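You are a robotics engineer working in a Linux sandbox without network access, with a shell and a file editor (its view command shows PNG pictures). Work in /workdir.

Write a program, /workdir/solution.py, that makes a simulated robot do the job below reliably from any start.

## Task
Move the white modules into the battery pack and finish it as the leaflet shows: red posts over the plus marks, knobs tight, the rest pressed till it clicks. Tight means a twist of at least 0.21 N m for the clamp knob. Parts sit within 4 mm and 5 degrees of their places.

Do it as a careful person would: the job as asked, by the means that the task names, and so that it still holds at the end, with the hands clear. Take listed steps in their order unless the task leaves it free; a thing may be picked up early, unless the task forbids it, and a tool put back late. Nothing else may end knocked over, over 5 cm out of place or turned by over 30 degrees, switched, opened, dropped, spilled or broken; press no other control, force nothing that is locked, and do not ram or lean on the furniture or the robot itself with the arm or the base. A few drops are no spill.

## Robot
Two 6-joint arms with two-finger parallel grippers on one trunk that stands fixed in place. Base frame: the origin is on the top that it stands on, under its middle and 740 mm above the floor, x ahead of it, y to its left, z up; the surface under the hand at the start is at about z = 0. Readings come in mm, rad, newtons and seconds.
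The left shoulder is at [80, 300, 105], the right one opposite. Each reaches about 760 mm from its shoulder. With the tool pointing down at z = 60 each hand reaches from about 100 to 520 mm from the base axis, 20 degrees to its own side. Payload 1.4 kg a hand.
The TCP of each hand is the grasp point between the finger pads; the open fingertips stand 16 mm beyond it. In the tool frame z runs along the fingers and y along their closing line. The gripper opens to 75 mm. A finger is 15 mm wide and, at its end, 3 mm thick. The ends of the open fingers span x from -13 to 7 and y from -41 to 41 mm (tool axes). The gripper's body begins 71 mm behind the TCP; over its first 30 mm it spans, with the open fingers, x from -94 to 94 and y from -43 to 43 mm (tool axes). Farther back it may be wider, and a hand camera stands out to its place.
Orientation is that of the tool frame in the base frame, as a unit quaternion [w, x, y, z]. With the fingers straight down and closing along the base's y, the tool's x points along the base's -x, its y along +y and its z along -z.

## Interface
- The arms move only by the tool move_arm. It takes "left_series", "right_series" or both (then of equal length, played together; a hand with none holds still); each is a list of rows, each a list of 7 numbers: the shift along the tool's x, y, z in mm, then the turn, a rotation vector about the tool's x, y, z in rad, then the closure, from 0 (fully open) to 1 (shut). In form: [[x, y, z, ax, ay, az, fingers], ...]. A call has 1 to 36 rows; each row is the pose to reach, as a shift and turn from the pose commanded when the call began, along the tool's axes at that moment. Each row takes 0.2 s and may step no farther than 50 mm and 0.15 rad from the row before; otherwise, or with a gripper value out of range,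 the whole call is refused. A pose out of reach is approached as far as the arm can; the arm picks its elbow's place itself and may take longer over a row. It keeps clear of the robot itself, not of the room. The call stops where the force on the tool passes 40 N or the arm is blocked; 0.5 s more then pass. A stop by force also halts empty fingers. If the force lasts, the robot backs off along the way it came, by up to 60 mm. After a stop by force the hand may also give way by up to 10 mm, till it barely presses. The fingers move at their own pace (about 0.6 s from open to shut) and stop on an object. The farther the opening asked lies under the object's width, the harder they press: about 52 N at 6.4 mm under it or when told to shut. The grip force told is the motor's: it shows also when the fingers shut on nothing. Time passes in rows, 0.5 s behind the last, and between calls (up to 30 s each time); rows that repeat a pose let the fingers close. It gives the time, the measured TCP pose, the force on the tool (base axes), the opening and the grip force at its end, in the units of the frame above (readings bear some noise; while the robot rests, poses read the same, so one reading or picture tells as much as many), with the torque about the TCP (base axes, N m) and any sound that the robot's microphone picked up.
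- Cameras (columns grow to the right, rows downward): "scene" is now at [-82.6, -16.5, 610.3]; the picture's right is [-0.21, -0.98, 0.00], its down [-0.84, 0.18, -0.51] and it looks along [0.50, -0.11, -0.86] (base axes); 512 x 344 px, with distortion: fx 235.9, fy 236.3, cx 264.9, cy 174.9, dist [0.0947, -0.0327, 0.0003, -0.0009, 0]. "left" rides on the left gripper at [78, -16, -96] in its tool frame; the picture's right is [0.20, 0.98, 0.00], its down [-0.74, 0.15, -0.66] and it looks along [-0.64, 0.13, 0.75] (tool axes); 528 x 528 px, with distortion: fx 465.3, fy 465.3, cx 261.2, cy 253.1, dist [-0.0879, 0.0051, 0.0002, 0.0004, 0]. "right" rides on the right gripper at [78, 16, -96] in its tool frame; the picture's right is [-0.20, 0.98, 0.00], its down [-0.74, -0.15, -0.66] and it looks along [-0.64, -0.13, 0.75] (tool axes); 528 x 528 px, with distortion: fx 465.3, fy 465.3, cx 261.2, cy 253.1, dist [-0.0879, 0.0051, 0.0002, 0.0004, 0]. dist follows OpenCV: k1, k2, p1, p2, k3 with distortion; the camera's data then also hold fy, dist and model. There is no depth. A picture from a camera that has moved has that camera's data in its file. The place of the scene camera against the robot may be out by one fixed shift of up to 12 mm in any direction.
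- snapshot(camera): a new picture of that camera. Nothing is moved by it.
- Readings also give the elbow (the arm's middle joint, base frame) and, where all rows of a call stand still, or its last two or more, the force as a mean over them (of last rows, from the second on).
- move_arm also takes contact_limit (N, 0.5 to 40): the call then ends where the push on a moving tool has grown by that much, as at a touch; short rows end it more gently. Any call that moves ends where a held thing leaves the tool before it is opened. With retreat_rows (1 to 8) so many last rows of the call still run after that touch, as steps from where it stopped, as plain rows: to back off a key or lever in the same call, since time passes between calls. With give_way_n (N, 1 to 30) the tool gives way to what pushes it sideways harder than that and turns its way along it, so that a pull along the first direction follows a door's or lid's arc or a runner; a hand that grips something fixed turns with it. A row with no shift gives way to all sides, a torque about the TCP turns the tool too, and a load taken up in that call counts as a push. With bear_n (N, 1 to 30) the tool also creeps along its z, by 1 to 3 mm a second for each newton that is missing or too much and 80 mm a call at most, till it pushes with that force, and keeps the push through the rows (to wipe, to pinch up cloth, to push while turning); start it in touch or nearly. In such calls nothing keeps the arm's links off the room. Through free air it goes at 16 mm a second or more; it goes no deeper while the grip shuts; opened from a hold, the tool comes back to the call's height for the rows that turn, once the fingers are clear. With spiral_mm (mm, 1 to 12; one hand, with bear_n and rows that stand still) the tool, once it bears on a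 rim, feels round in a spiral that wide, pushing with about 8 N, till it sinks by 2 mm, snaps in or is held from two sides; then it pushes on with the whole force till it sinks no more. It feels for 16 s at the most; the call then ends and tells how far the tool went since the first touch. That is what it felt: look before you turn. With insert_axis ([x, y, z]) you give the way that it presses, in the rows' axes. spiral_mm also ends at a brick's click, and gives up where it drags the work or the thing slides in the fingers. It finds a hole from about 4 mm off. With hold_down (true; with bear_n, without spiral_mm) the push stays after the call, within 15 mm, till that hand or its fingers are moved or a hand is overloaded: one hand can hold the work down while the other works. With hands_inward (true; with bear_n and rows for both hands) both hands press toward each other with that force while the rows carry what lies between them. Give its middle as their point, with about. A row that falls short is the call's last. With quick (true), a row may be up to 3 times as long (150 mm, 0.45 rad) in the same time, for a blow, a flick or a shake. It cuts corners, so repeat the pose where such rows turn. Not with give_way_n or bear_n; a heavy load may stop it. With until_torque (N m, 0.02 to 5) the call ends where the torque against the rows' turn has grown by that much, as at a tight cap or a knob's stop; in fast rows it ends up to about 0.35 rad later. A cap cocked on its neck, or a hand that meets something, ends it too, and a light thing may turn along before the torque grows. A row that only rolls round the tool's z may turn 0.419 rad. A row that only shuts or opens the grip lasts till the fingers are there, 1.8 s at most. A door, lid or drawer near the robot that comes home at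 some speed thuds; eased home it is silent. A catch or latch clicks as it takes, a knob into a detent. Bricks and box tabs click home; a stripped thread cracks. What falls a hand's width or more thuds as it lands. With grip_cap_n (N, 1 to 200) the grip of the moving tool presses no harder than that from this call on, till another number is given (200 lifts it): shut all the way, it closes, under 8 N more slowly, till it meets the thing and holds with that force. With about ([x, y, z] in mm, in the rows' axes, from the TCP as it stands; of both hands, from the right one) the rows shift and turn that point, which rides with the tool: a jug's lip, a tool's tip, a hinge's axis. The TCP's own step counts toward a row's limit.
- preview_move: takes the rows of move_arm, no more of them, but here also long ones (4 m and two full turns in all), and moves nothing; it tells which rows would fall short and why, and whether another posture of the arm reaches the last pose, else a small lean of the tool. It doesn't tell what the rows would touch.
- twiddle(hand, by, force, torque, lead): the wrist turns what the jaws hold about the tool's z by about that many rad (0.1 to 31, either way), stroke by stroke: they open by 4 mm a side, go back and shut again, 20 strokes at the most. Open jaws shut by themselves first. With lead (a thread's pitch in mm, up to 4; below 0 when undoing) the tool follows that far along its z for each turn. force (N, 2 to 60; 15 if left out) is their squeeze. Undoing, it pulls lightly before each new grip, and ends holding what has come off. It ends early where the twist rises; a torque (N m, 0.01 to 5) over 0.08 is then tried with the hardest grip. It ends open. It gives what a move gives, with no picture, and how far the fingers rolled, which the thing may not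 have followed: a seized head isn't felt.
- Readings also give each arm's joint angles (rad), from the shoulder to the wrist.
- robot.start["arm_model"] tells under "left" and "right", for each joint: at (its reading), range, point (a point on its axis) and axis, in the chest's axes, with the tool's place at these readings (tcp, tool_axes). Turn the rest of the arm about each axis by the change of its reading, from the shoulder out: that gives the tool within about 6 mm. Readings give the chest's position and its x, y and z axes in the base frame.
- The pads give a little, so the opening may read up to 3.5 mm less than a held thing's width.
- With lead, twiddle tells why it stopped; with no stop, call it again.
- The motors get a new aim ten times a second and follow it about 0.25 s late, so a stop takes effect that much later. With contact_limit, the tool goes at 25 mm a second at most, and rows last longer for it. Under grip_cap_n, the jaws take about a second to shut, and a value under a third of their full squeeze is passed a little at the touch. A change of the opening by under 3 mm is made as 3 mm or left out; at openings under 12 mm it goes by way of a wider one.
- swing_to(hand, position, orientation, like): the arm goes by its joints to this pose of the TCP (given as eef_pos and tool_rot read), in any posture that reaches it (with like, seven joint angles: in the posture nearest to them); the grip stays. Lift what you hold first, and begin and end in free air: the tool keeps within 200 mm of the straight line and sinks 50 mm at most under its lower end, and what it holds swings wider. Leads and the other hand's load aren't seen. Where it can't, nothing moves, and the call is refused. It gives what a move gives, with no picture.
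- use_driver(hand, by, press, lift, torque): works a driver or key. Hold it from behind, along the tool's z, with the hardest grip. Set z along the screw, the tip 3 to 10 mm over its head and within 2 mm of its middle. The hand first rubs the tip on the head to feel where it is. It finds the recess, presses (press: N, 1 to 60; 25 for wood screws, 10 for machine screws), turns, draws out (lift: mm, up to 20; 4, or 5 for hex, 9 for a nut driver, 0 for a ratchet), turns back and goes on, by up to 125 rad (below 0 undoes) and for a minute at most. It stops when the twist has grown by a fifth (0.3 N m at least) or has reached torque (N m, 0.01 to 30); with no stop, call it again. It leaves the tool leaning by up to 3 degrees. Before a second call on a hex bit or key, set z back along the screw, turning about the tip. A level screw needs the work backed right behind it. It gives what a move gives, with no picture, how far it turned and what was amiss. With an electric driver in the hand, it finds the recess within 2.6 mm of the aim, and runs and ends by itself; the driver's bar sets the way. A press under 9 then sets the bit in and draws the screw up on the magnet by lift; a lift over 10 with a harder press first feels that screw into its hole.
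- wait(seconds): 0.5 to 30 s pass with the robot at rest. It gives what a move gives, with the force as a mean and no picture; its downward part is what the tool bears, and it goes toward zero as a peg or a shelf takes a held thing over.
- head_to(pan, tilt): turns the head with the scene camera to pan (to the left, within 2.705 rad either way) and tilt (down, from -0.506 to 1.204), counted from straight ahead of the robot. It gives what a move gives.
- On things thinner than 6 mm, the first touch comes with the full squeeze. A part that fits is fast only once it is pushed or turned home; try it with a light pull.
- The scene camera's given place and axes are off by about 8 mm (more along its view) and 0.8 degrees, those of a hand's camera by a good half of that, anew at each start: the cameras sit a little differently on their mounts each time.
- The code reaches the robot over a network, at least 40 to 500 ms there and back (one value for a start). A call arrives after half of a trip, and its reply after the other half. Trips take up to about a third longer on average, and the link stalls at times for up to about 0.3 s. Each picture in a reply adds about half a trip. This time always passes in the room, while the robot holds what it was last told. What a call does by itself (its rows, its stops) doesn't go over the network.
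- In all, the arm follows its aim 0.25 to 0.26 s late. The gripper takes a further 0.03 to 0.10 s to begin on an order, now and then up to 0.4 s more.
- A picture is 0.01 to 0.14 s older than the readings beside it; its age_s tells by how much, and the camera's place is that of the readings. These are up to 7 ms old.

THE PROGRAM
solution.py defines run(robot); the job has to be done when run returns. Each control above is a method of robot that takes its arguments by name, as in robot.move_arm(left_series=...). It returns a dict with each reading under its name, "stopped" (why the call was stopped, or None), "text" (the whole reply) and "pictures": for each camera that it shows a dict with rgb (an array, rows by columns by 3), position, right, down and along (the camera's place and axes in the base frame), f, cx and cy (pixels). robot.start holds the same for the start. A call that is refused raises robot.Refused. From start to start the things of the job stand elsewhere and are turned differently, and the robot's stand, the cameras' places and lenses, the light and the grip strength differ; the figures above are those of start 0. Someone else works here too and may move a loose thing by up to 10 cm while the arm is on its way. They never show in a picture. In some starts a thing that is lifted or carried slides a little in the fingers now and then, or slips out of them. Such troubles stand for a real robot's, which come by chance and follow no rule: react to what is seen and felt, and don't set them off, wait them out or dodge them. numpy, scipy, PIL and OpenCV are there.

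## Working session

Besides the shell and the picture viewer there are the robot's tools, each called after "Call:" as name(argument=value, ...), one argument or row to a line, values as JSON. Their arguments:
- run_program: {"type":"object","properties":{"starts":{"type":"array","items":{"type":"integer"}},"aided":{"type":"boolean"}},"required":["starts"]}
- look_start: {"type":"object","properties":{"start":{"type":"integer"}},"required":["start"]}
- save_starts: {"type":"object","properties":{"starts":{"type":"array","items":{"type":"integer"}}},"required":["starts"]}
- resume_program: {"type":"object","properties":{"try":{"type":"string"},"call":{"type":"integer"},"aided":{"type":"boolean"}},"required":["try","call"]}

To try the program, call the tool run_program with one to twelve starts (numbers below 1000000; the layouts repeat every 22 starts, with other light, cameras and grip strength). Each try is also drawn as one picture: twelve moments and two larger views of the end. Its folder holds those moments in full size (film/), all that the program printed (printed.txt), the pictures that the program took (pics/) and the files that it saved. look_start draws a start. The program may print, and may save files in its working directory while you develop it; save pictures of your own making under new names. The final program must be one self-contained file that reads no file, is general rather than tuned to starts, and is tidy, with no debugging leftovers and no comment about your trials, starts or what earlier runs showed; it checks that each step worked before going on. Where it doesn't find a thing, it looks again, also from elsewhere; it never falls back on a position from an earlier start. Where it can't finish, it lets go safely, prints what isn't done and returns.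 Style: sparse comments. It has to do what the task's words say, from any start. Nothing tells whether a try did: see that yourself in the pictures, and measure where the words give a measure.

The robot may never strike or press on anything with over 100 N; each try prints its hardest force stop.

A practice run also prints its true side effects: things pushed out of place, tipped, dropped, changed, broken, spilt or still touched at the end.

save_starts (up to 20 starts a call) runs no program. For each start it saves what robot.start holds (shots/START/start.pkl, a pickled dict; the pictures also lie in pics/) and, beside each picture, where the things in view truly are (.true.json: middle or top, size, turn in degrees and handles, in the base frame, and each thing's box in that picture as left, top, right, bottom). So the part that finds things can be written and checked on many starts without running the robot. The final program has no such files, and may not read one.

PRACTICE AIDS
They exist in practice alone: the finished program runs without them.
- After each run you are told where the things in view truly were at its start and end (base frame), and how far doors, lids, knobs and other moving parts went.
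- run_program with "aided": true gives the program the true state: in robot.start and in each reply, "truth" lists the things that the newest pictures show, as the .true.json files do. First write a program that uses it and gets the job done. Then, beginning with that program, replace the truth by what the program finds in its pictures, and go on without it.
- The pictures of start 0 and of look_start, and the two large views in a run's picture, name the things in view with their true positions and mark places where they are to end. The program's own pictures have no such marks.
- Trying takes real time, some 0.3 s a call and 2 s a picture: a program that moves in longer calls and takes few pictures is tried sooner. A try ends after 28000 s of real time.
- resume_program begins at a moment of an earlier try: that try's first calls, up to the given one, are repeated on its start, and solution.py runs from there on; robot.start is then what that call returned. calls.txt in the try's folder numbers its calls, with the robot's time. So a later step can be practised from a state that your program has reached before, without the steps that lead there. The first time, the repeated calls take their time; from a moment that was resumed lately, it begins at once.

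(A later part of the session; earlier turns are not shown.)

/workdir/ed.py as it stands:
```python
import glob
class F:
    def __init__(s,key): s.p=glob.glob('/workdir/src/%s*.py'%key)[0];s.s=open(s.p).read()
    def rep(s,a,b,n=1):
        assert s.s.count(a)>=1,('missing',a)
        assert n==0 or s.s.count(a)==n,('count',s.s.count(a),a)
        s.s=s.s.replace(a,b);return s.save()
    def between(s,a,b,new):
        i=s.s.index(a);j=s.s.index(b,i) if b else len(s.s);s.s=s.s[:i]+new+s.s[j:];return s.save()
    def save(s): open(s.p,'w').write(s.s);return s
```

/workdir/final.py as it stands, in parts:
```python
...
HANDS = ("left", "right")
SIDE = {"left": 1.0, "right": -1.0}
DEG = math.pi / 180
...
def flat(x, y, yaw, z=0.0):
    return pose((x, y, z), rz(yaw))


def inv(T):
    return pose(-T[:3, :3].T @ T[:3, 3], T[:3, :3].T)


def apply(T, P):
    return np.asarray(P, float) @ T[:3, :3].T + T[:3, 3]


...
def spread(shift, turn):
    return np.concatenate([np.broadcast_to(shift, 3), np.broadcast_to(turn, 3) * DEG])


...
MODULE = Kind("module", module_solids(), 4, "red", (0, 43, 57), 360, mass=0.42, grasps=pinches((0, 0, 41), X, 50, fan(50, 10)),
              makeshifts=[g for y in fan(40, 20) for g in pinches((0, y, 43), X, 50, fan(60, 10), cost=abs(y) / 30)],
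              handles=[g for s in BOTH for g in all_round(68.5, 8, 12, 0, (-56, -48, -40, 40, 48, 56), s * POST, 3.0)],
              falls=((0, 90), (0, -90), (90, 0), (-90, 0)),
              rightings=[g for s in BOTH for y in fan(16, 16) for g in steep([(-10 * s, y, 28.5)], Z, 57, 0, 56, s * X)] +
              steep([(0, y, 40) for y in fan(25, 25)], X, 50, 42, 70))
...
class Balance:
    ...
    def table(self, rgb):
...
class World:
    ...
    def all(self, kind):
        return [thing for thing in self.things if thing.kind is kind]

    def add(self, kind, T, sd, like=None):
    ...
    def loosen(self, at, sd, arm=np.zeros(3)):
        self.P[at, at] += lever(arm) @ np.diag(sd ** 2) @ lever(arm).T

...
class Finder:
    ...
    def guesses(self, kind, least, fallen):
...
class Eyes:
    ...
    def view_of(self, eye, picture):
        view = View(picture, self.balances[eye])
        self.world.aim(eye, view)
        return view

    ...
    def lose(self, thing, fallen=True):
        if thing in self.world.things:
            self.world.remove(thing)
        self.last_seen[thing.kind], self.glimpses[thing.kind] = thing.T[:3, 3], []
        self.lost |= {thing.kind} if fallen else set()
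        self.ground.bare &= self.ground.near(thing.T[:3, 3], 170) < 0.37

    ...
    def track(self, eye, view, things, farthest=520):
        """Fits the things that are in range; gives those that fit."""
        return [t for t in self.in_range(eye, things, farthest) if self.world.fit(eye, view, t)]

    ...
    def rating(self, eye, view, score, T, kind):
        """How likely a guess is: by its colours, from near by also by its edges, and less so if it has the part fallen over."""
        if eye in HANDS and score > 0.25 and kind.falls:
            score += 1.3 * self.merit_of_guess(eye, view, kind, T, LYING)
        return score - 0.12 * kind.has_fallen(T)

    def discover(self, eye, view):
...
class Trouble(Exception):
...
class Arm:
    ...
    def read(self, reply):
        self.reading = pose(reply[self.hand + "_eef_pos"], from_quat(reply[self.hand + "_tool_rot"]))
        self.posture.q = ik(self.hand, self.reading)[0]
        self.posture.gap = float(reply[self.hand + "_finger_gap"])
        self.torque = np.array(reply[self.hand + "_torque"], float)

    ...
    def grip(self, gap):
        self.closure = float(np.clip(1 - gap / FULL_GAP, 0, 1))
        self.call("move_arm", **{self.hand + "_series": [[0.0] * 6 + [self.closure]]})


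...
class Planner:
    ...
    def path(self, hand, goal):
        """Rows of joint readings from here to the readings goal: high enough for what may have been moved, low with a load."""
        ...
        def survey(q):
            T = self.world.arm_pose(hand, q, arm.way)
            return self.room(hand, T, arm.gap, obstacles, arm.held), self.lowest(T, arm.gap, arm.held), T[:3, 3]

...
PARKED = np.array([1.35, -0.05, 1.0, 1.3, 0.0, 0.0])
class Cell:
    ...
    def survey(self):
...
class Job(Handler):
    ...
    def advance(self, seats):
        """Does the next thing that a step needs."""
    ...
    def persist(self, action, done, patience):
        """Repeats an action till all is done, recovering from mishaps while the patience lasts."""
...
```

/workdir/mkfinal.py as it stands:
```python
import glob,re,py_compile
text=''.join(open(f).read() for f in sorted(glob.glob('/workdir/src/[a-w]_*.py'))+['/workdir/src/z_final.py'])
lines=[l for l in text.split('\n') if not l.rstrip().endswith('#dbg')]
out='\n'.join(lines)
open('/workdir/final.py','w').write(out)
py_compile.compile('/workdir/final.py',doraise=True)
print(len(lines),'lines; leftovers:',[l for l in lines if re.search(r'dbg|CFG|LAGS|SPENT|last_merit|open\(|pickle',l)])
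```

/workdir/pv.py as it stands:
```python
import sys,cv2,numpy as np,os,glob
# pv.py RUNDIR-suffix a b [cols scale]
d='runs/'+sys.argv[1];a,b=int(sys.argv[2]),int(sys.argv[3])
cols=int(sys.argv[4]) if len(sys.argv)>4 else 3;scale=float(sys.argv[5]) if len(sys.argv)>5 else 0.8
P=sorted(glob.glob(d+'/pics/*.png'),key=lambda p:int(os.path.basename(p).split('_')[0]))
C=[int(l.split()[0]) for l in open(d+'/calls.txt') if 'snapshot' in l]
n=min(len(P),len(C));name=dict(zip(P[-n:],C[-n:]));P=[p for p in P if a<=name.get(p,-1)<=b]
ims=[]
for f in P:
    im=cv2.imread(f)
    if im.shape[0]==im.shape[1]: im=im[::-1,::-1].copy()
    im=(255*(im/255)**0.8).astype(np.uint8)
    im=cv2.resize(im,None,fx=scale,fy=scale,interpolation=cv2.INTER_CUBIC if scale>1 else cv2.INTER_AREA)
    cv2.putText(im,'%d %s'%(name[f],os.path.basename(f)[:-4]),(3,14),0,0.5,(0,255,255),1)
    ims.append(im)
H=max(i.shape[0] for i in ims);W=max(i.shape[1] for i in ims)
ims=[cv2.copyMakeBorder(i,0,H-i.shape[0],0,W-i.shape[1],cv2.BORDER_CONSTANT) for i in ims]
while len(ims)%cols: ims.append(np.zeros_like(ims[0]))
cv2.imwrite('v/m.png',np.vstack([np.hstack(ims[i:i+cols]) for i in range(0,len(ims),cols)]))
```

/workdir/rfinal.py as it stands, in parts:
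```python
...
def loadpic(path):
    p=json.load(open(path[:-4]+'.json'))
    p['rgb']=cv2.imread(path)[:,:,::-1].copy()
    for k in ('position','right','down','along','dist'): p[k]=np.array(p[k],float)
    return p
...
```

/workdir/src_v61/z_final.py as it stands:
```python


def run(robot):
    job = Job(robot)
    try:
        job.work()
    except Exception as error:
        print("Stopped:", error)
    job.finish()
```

View /workdir/v/m.png

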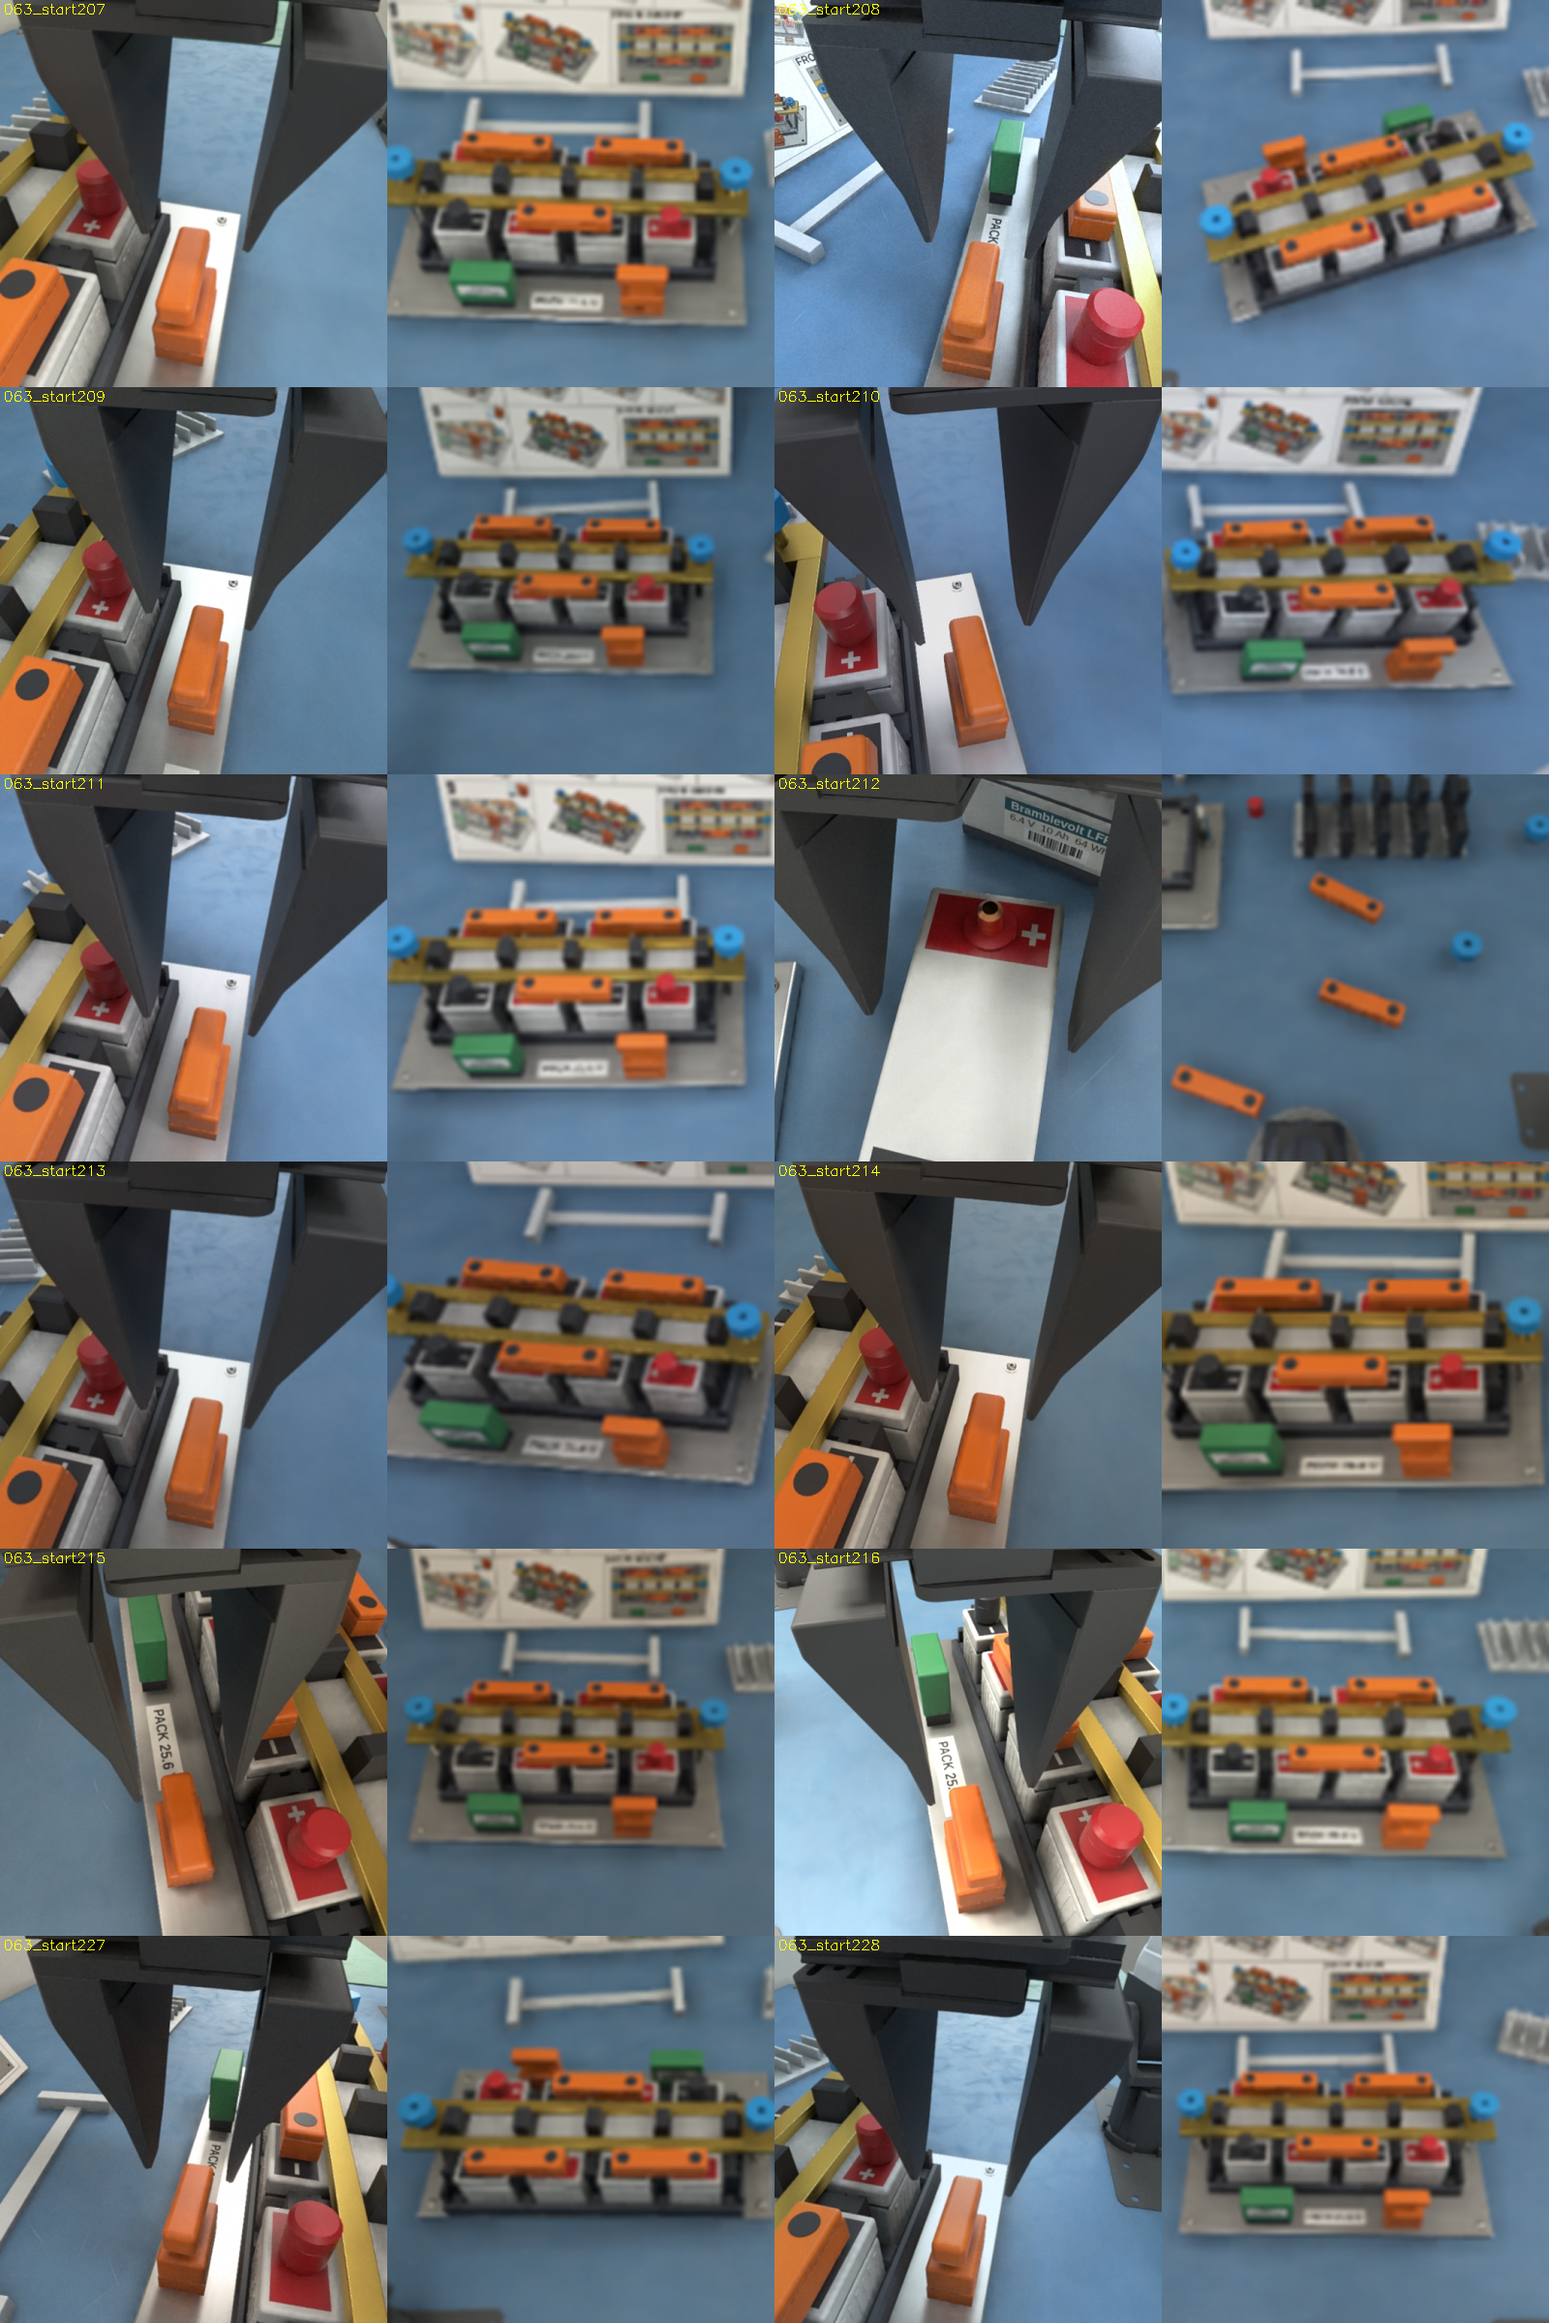

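View /workdir/v/ends63.png

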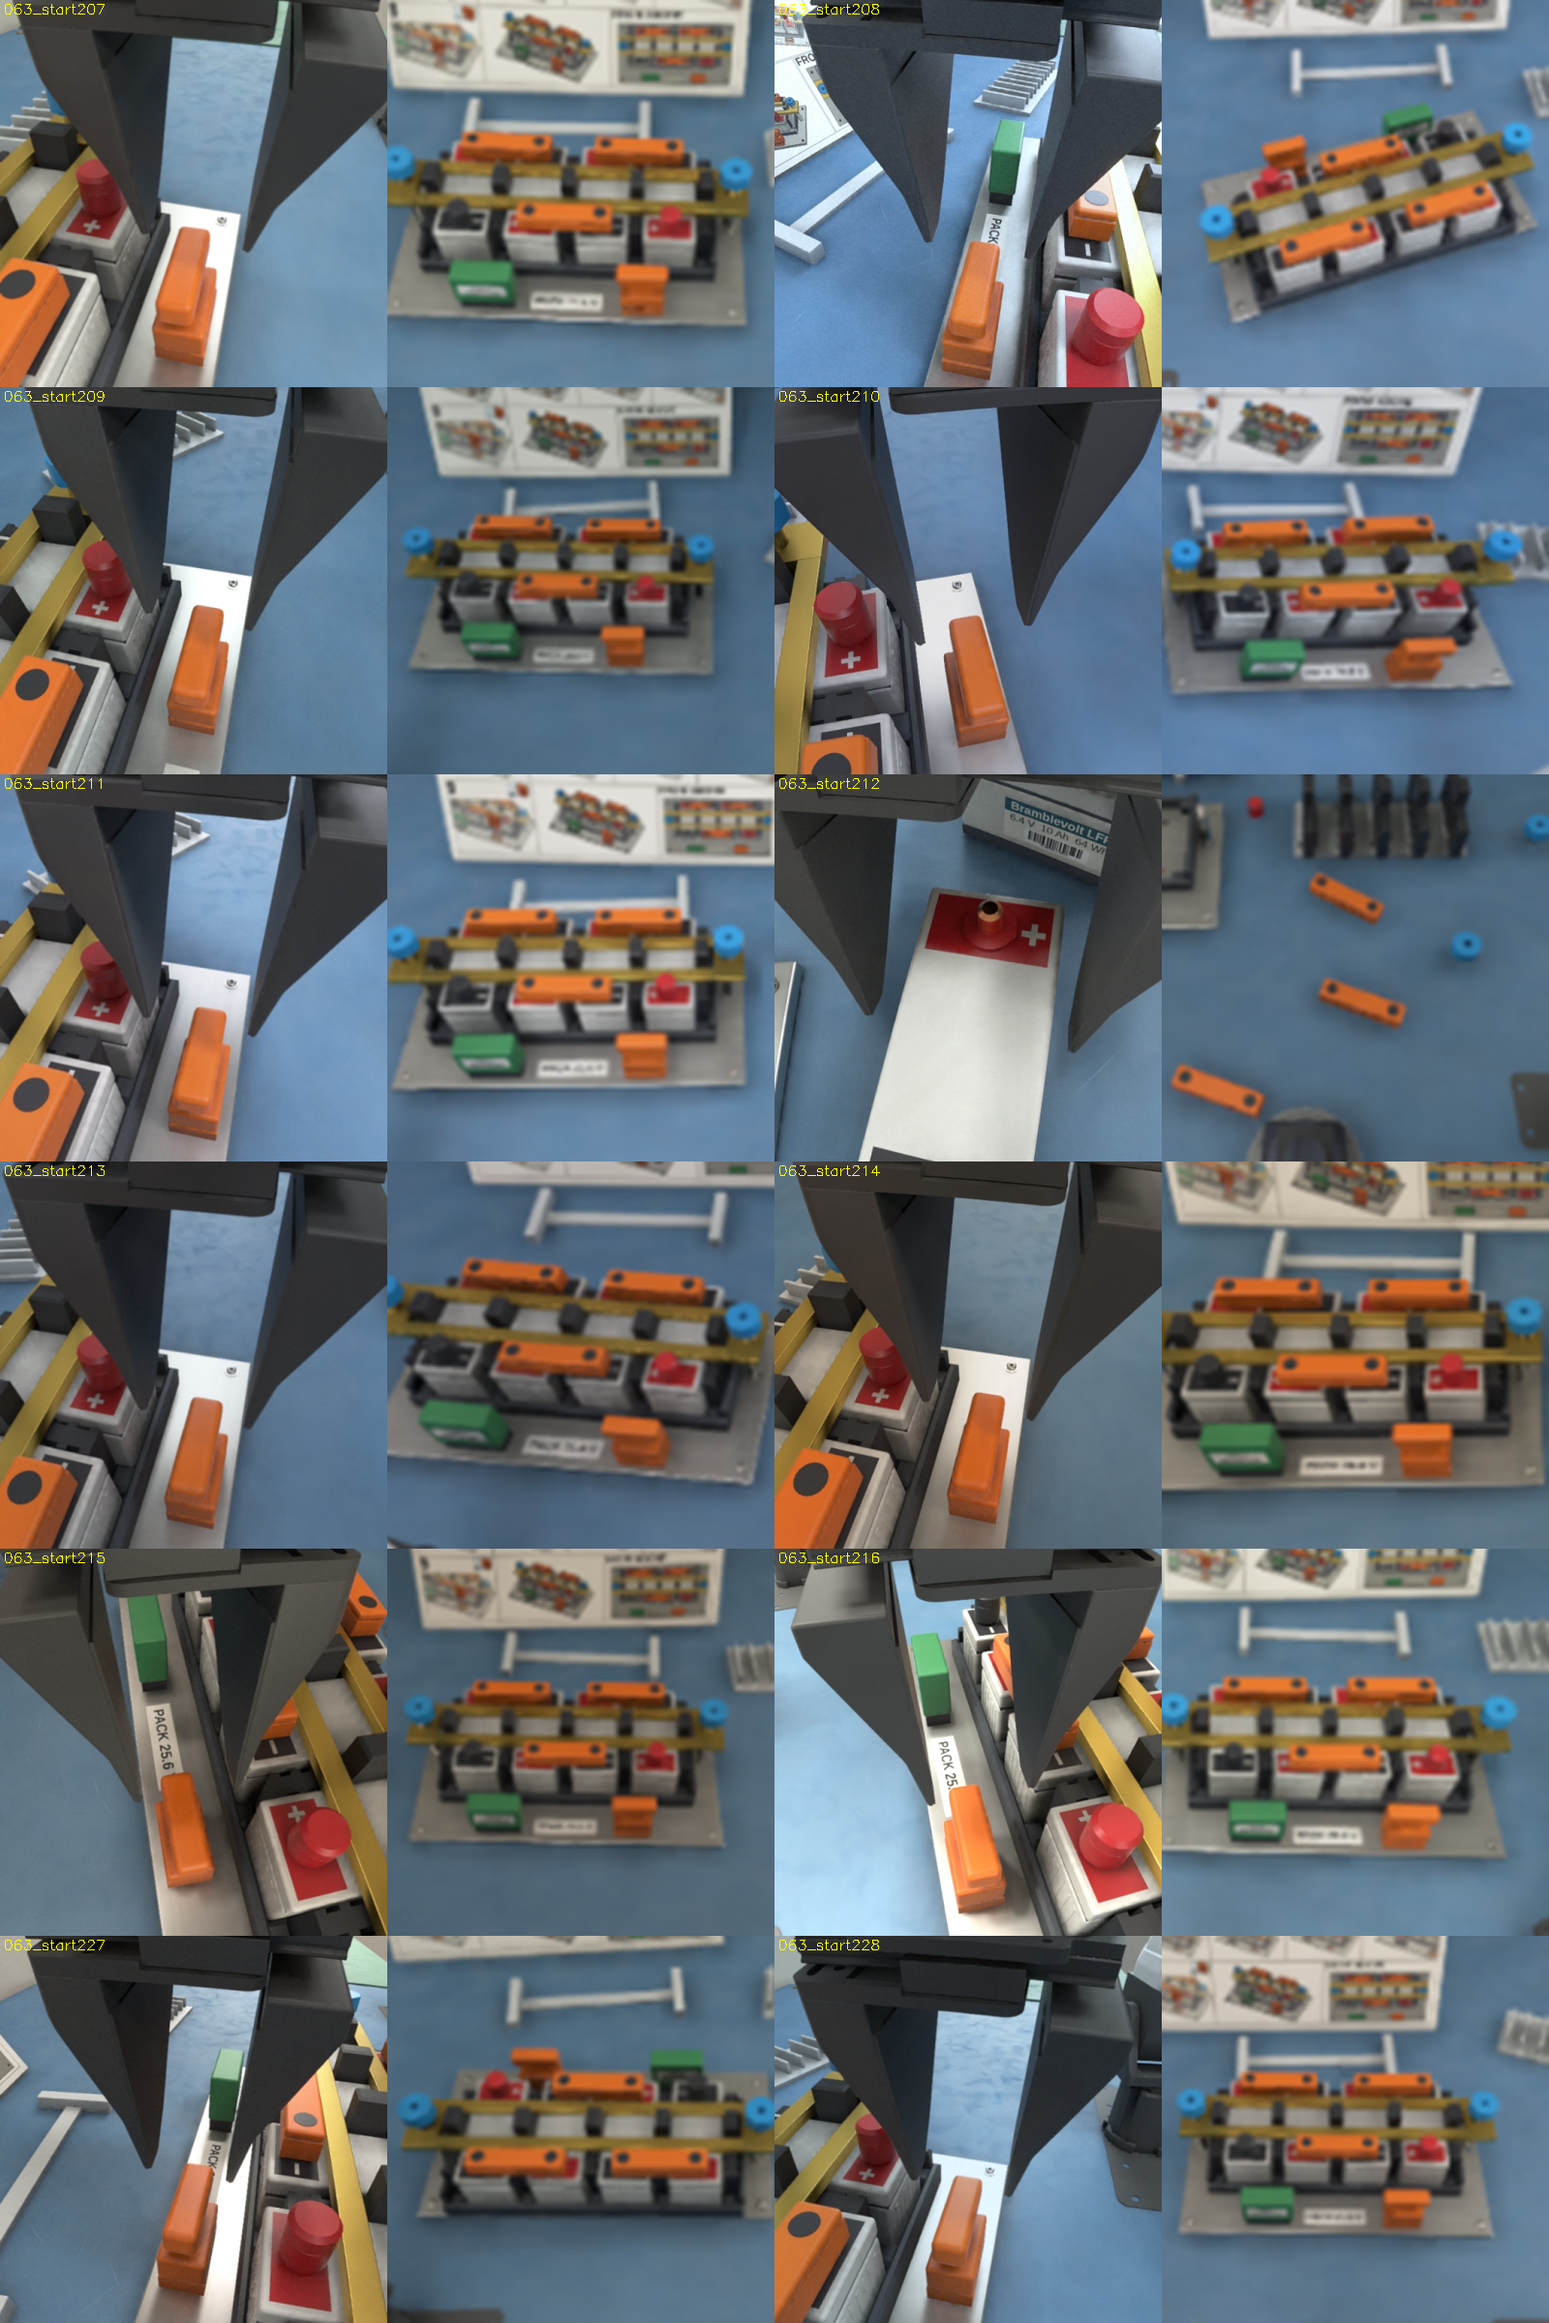

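```bash
cd /workdir; cat > solution.py <<'E'
def run(robot):
    def show(r): print({k: v for k, v in r.items() if k in ("t", "left_finger_gap", "left_grasp_force", "stopped", "left_eef_pos")})
    show(robot.start); print(robot.start.get("text"))
    for c in (1.0, 1.0, 1.0, 0.1, 1.0, 1.0):
        show(robot.move_arm(left_series=[[0, 0, 0, 0, 0, 0, c]]))
E
export OMP_NUM_THREADS=1; python pv.py 063_start212 62 92 6 0.5
```

```text
(no output)
```

Call:
resume_program(
  try="runs/063_start212",
  call=82,
)

```text
start 212: the program ran to its end; ended at 258 s after 6 calls; force stops 0; side effects: pk module1 is still touched; picture: runs/064_start212/film.png
truly, at the start (base frame, mm): pack chassis middle [334.0, 279.0, 42.0], turned -88.0 degrees; pack module middle [154.0, 597.0, 36.0], turned -27.0 degrees; pack module middle [295.0, 586.0, 36.0], turned 81.0 degrees; pack module middle [429.0, 506.0, 36.0], turned -87.0 degrees; pack module middle [639.0, 540.0, 36.0], turned -1.0 degrees; cooling spacer middle [395.0, -2.0, 47.0], turned -90.0 degrees; cooling spacer middle [395.0, -46.0, 47.0], turned -90.0 degrees; cooling spacer middle [395.0, -90.0, 47.0], turned -90.0 degrees; cooling spacer middle [396.0, -134.0, 47.0], turned -90.0 degrees; cooling spacer middle [396.0, -178.0, 47.0], turned -90.0 degrees; clamp frame middle [498.0, 269.0, 18.0], turned -85.0 degrees; clamp knob middle [222.0, -172.0, 15.0], turned 58.0 degrees; clamp knob middle [383.0, -279.0, 15.0], turned 75.0 degrees; busbar link middle [290.0, -46.0, 9.0], turned -121.0 degrees; busbar link middle [72.0, 83.0, 9.0], turned -109.0 degrees; busbar link middle [162.0, -58.0, 9.0], turned 69.0 degrees
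truly, at the end (base frame, mm): pack chassis middle [334.0, 279.0, 42.0], turned -88.0 degrees; pack module middle [429.0, 506.0, 36.0], turned -87.0 degrees; cooling spacer middle [395.0, -2.0, 47.0], turned -90.0 degrees; cooling spacer middle [395.0, -46.0, 47.0], turned -90.0 degrees; cooling spacer middle [395.0, -90.0, 47.0], turned -90.0 degrees; cooling spacer middle [396.0, -134.0, 47.0], turned -90.0 degrees; cooling spacer middle [396.0, -178.0, 47.0], turned -90.0 degrees; clamp frame middle [498.0, 269.0, 18.0], turned -85.0 degrees; clamp knob middle [222.0, -172.0, 15.0], turned 58.0 degrees; clamp knob middle [383.0, -279.0, 15.0], turned 75.0 degrees; busbar link middle [290.0, -46.0, 9.0], turned -121.0 degrees; busbar link middle [72.0, 83.0, 9.0], turned -109.0 degrees; busbar link middle [162.0, -58.0, 9.0], turned 69.0 degrees; terminal cap middle [587.0, -114.0, 11.0], turned 114.0 degrees; terminal cap middle [425.0, 65.0, 11.0], turned 118.0 degrees; frame rest middle [498.0, 269.0, 7.0], turned -85.0 degrees
{'stopped': None, 't': 251.7, 'left_eef_pos': [307.8, 583.5, 53.2], 'left_finger_gap': 50.0, 'left_grasp_force': 55.6}
t: 251.7
left_eef_pos: [307.8, 583.5, 53.2]
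left_tool_rot: [-0.009, 0.1, 0.995, 0.019]
left_contact_force: [0.3, -0.2, -1.0]
left_mean force: [-0.25, -0.89, 0.07]
left_torque: [0.11, -0.03, 0.0]
left_finger_gap: 50.0
left_grasp_force: 55.6
left_joint angles: [-0.742, 0.504, 0.0, 1.48, 1.14, 1.611, -0.941]
left_elbow: [169.0, 400.0, 336.0]
right_eef_pos: [131.4, -623.8, 374.1]
right_tool_rot: [0.334, 0.564, 0.705, -0.27]
right_contact_force: [-0.1, -0.7, -0.4]
right_mean force: [-0.03, 0.22, -0.34]
right_torque: [0.0, 0.0, -0.01]
right_finger_gap: 75.0
right_grasp_force: 0.1
right_joint angles: [-1.353, -0.045, 0.0, 0.995, 1.302, 1.574, -0.003]
right_elbow: [62.0, -307.9, 369.0]
left joints allow a turn about the tool's z of: [1.047, -3.142]
chest position: [0.2, -0.1, 104.9]
chest axes: [[1.0, 0.0, 0.0], [0.0, 1.0, 0.0], [0.0, 0.0, 1.0]]
head pan, tilt: [-0.599, 1.0]
{'stopped': None, 't': 252.6, 'left_eef_pos': [307.8, 583.5, 53.2], 'left_finger_gap': 50.0, 'left_grasp_force': 55.8}
{'stopped': None, 't': 253.5, 'left_eef_pos': [307.8, 583.5, 53.2], 'left_finger_gap': 50.0, 'left_grasp_force': 56.2}
{'stopped': None, 't': 254.6, 'left_eef_pos': [307.8, 583.5, 53.2], 'left_finger_gap': 50.0, 'left_grasp_force': 56.1}
{'stopped': None, 't': 255.7, 'left_eef_pos': [307.4, 583.9, 53.2], 'left_finger_gap': 67.8, 'left_grasp_force': 0.1}
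{'stopped': None, 't': 257.3, 'left_eef_pos': [307.9, 583.4, 53.2], 'left_finger_gap': 50.0, 'left_grasp_force': 56.1}
{'stopped': None, 't': 258.2, 'left_eef_pos': [307.9, 583.4, 53.2], 'left_finger_gap': 50.0, 'left_grasp_force': 56.0}
```

```bash
cd /workdir; cp final_v61.py solution.py
```

```text
(no output)
```

View /workdir/v/m.png

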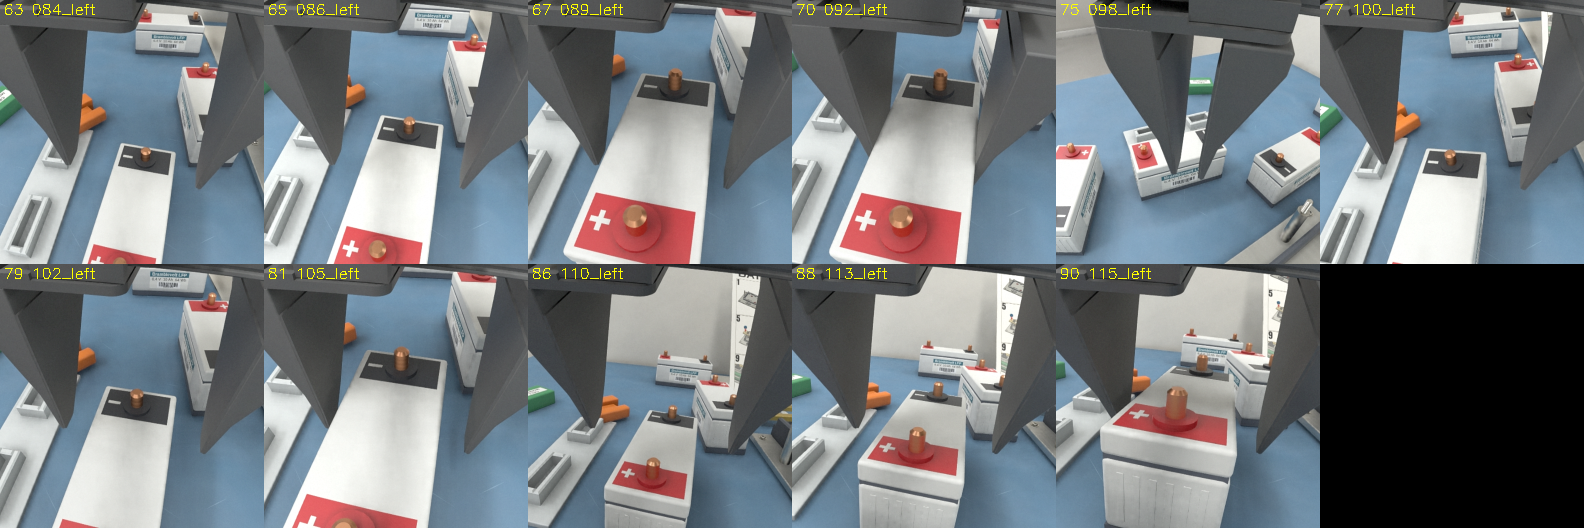

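```bash
cd /workdir; export OMP_NUM_THREADS=1 OPENBLAS_NUM_THREADS=1
cat > e63.py <<'E'
from ed import F
F('j').rep("""            world.loosen(thing.at, spread((4, 4, 0), (0, 0, 6)))
            raise Trouble(f"the {thing} was missed")""","""            world.loosen(thing.at, spread((4, 4, 0), (0, 0, 6)))
            thing.setbacks += 1
            if thing.setbacks > 1:
                self.eyes.lose(thing)
            raise Trouble(f"the {thing} was missed")""")
E
python e63.py; python mkfinal.py; diff final_v61.py final.py
cat > t132.py <<'E'
exec(open('devw.py').read())
class Rb:
    class Refused(Exception): pass
d='runs/063_start212'
P=sorted(glob.glob(d+'/pics/*.png'),key=lambda p:int(os.path.basename(p).split('_')[0]))
C=[int(l.split()[0]) for l in open(d+'/calls.txt') if 'snapshot' in l];pic=dict(zip(C,P[-len(C):]))
for c in map(int,sys.argv[1:]):
    W=World();E=Eyes(None,W);E.lost={MODULE};E.ground.outline[:]=1;E.lacks=lambda k:k is MODULE and len(W.all(k))<4
    for h in HANDS: W.arms[h].q=PARKED*(SIDE[h],1,1,1,1,1)
    for x,y,a in ((154,597,-27),(429,506,-87),(639,540,-1)): W.add(MODULE,flat(x,y,a*DEG),spread((0.5,0.5,0.1),(0.1,0.1,0.5)))
    for k in [k for k in C if 'left' in pic[k]][:8]: E.balances['left'].table(loadpic(pic[k])['rgb'])
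    W.arms['left'].gap=12 if c==75 else 70
    v=E.view_of('left',loadpic(pic[c]));fit=E.track('left',v,W.things[:])
    G=Finder(W,E.ground,'left',v).guesses(MODULE,0.15,True)
    R=sorted([(round(E.rating('left',v,s,T,MODULE),2),T[2,:3].round(1).tolist()) for s,T in G],reverse=True)[:3]
    print(c,len(fit),R,'->',[(t.T[2,:3].round(1),apply(t.T,t.shape.middle).round(),t.fallen) for t in E.discover('left',v)],flush=True)
E
(timeout 40 python t132.py 75 77 > o1 2>&1 & timeout 40 python t132.py 86 95 > o2 2>&1 & wait); cat o1 o2
```

```text
2901 lines; leftovers: []
2452a2453,2455
>             thing.setbacks += 1
>             if thing.setbacks > 1:
>                 self.eyes.lose(thing)
75 2 [(np.float64(1.34), [0.0, 0.0, 1.0]), (np.float64(0.86), [-1.0, 0.0, 0.0]), (0.17, [1.0, 0.0, 0.0])] -> [(array([ 0., -0.,  1.]), array([292., 586.,  36.]), False)]
perched module 0.60 [262.19 587.11  65.96] [-0.   -0.99 -0.14] []
77 2 [] -> []
perched module 0.53 [292.13 578.31  38.96] [-0.07 -0.08  0.99] [module]
86 1 [(0.16, [1.0, 0.0, 0.0]), (0.15, [-1.0, 0.0, 0.0]), (0.08, [0.0, -1.0, 0.0])] -> [(array([-0., -0.,  1.]), array([294., 580.,  34.]), False)]
perched module 0.67 [292.06 581.74  34.58] [0.08 0.07 0.99] [module]
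95 1 [(np.float64(1.44), [0.0, 0.0, 1.0]), (np.float64(0.67), [-1.0, 0.0, 0.0]), (np.float64(0.64), [1.0, 0.0, 0.0])] -> [(array([ 0., -0.,  1.]), array([294., 580.,  41.]), False)]
```

```bash
cd /workdir; export OMP_NUM_THREADS=1 OPENBLAS_NUM_THREADS=1; cp final.py final_v62.py
cat >> t132.py <<'E'
    up=max((g for g in G if g[1][2,2]>0.9),key=lambda g:g[0])[1];side=max((g for g in G if g[1][2,0]<-0.9),key=lambda g:g[0])[1]
    open('rel.txt','w').write(repr((inv(up)@side).round(4).tolist()))
E
timeout 30 python t132.py 75; cat rel.txt; echo
cp final_v62.py solution.py; cat >> solution.py <<E


def run(robot):
    job = Job(robot)
    job.started = True
    job.arms["left"].grip(70)
    for arm in job.arms.values():
        arm.adrift = True
    job.search = lambda *a, **k: None
    job.survey()
    del job.search
    m = min(job.world.all(MODULE), key=lambda t: np.linalg.norm(t.T[:2, 3] - (295, 586)))
    m.T = m.T @ np.array($(cat rel.txt))
    m.T[:3, :3] = Rotation.from_matrix(m.T[:3, :3]).as_matrix()
    m.fallen = m.dropped = True
    job.world.loosen(m.at, spread((2, 2, 0.8), 2.5))
    job.eyes.lost.add(MODULE)
    seats, rounds = job.steps[0], []

    def step():
        rounds.append(1)
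        print([(apply(t.T, t.shape.middle).round().tolist(), round(t.T[2, 2], 1), t.setbacks) for t in job.world.all(MODULE)], job.held)
        job.advance(seats)
    job.persist(step, lambda: any(seat.fast for seat in seats) or len(rounds) > 5, 6)
    print("seated", [seat.fast for seat in seats])
E
python -m py_compile solution.py
```

```text
75 2 [(np.float64(1.34), [0.0, 0.0, 1.0]), (np.float64(0.86), [-1.0, 0.0, 0.0]), (0.17, [1.0, 0.0, 0.0])] -> [(array([ 0., -0.,  1.]), array([292., 586.,  36.]), False)]
[[0.0, -0.0644, 0.9979, -28.7525], [0.0, 0.9979, 0.0644, -1.0155], [-1.0, 0.0, 0.0, 25.0], [0.0, 0.0, 0.0, 1.0]]
```

Call:
resume_program(
  try="runs/063_start212",
  call=82,
)

```text
start 212: the program ran to its end; ended at 450 s after 70 calls; force stops 0; side effects: none; picture: runs/065_start212/film.png
truly, at the start (base frame, mm): pack chassis middle [334.0, 279.0, 42.0], turned -88.0 degrees; pack module middle [154.0, 597.0, 36.0], turned -27.0 degrees; pack module middle [295.0, 586.0, 36.0], turned 81.0 degrees; pack module middle [429.0, 506.0, 36.0], turned -87.0 degrees; pack module middle [639.0, 540.0, 36.0], turned -1.0 degrees; cooling spacer middle [395.0, -2.0, 47.0], turned -90.0 degrees; cooling spacer middle [395.0, -46.0, 47.0], turned -90.0 degrees; cooling spacer middle [395.0, -90.0, 47.0], turned -90.0 degrees; cooling spacer middle [396.0, -134.0, 47.0], turned -90.0 degrees; cooling spacer middle [396.0, -178.0, 47.0], turned -90.0 degrees; clamp frame middle [498.0, 269.0, 18.0], turned -85.0 degrees; clamp knob middle [222.0, -172.0, 15.0], turned 58.0 degrees; clamp knob middle [383.0, -279.0, 15.0], turned 75.0 degrees; busbar link middle [290.0, -46.0, 9.0], turned -121.0 degrees; busbar link middle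 [72.0, 83.0, 9.0], turned -109.0 degrees; busbar link middle [162.0, -58.0, 9.0], turned 69.0 degrees
truly, at the end (base frame, mm): pack chassis middle [334.0, 279.0, 42.0], turned -88.0 degrees; pack module middle [359.0, 247.0, 46.0], turned -88.0 degrees; pack module middle [429.0, 506.0, 36.0], turned -87.0 degrees; cooling spacer middle [395.0, -2.0, 47.0], turned -90.0 degrees; cooling spacer middle [395.0, -46.0, 47.0], turned -90.0 degrees; cooling spacer middle [395.0, -90.0, 47.0], turned -90.0 degrees; cooling spacer middle [396.0, -134.0, 47.0], turned -90.0 degrees; cooling spacer middle [396.0, -178.0, 47.0], turned -90.0 degrees; clamp frame middle [498.0, 269.0, 18.0], turned -85.0 degrees; clamp knob middle [222.0, -172.0, 15.0], turned 58.0 degrees; clamp knob middle [383.0, -279.0, 15.0], turned 75.0 degrees; busbar link middle [290.0, -46.0, 9.0], turned -121.0 degrees; busbar link middle [72.0, 83.0, 9.0], turned -109.0 degrees; busbar link middle [162.0, -58.0, 9.0], turned 69.0 degrees; terminal cap middle [587.0, -114.0, 11.0], turned 114.0 degrees; terminal cap middle [425.0, 65.0, 11.0], turned 118.0 degrees
[([431.0, 505.0, 25.0], np.float64(-0.0), 0), ([640.0, 546.0, 36.0], np.float64(1.0), 0)] None
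Mishap: the module is not where it was
[([640.0, 546.0, 36.0], np.float64(1.0), 0)] None
[([640.0, 545.0, 36.0], np.float64(1.0), 0), ([290.0, 587.0, 36.0], np.float64(1.0), 0), ([429.0, 510.0, 36.0], np.float64(1.0), 0), ([0.0, -0.0, 14.0], np.float64(-1.0), 0)] module
seated [False, False, np.True_, False]
```

```bash
cd /workdir; cp final_v61.py solution.py
```

```text
(no output)
```

```bash
cd /workdir && cmp solution.py final_v61.py && echo same && python3 -c "import ast;ast.parse(open('solution.py').read());print('parses')" && wc -l solution.py && grep -nE "open\(|pickle|truth|imwrite|\.save\(" solution.py | head
```

```text
same
parses
2897 solution.py
```

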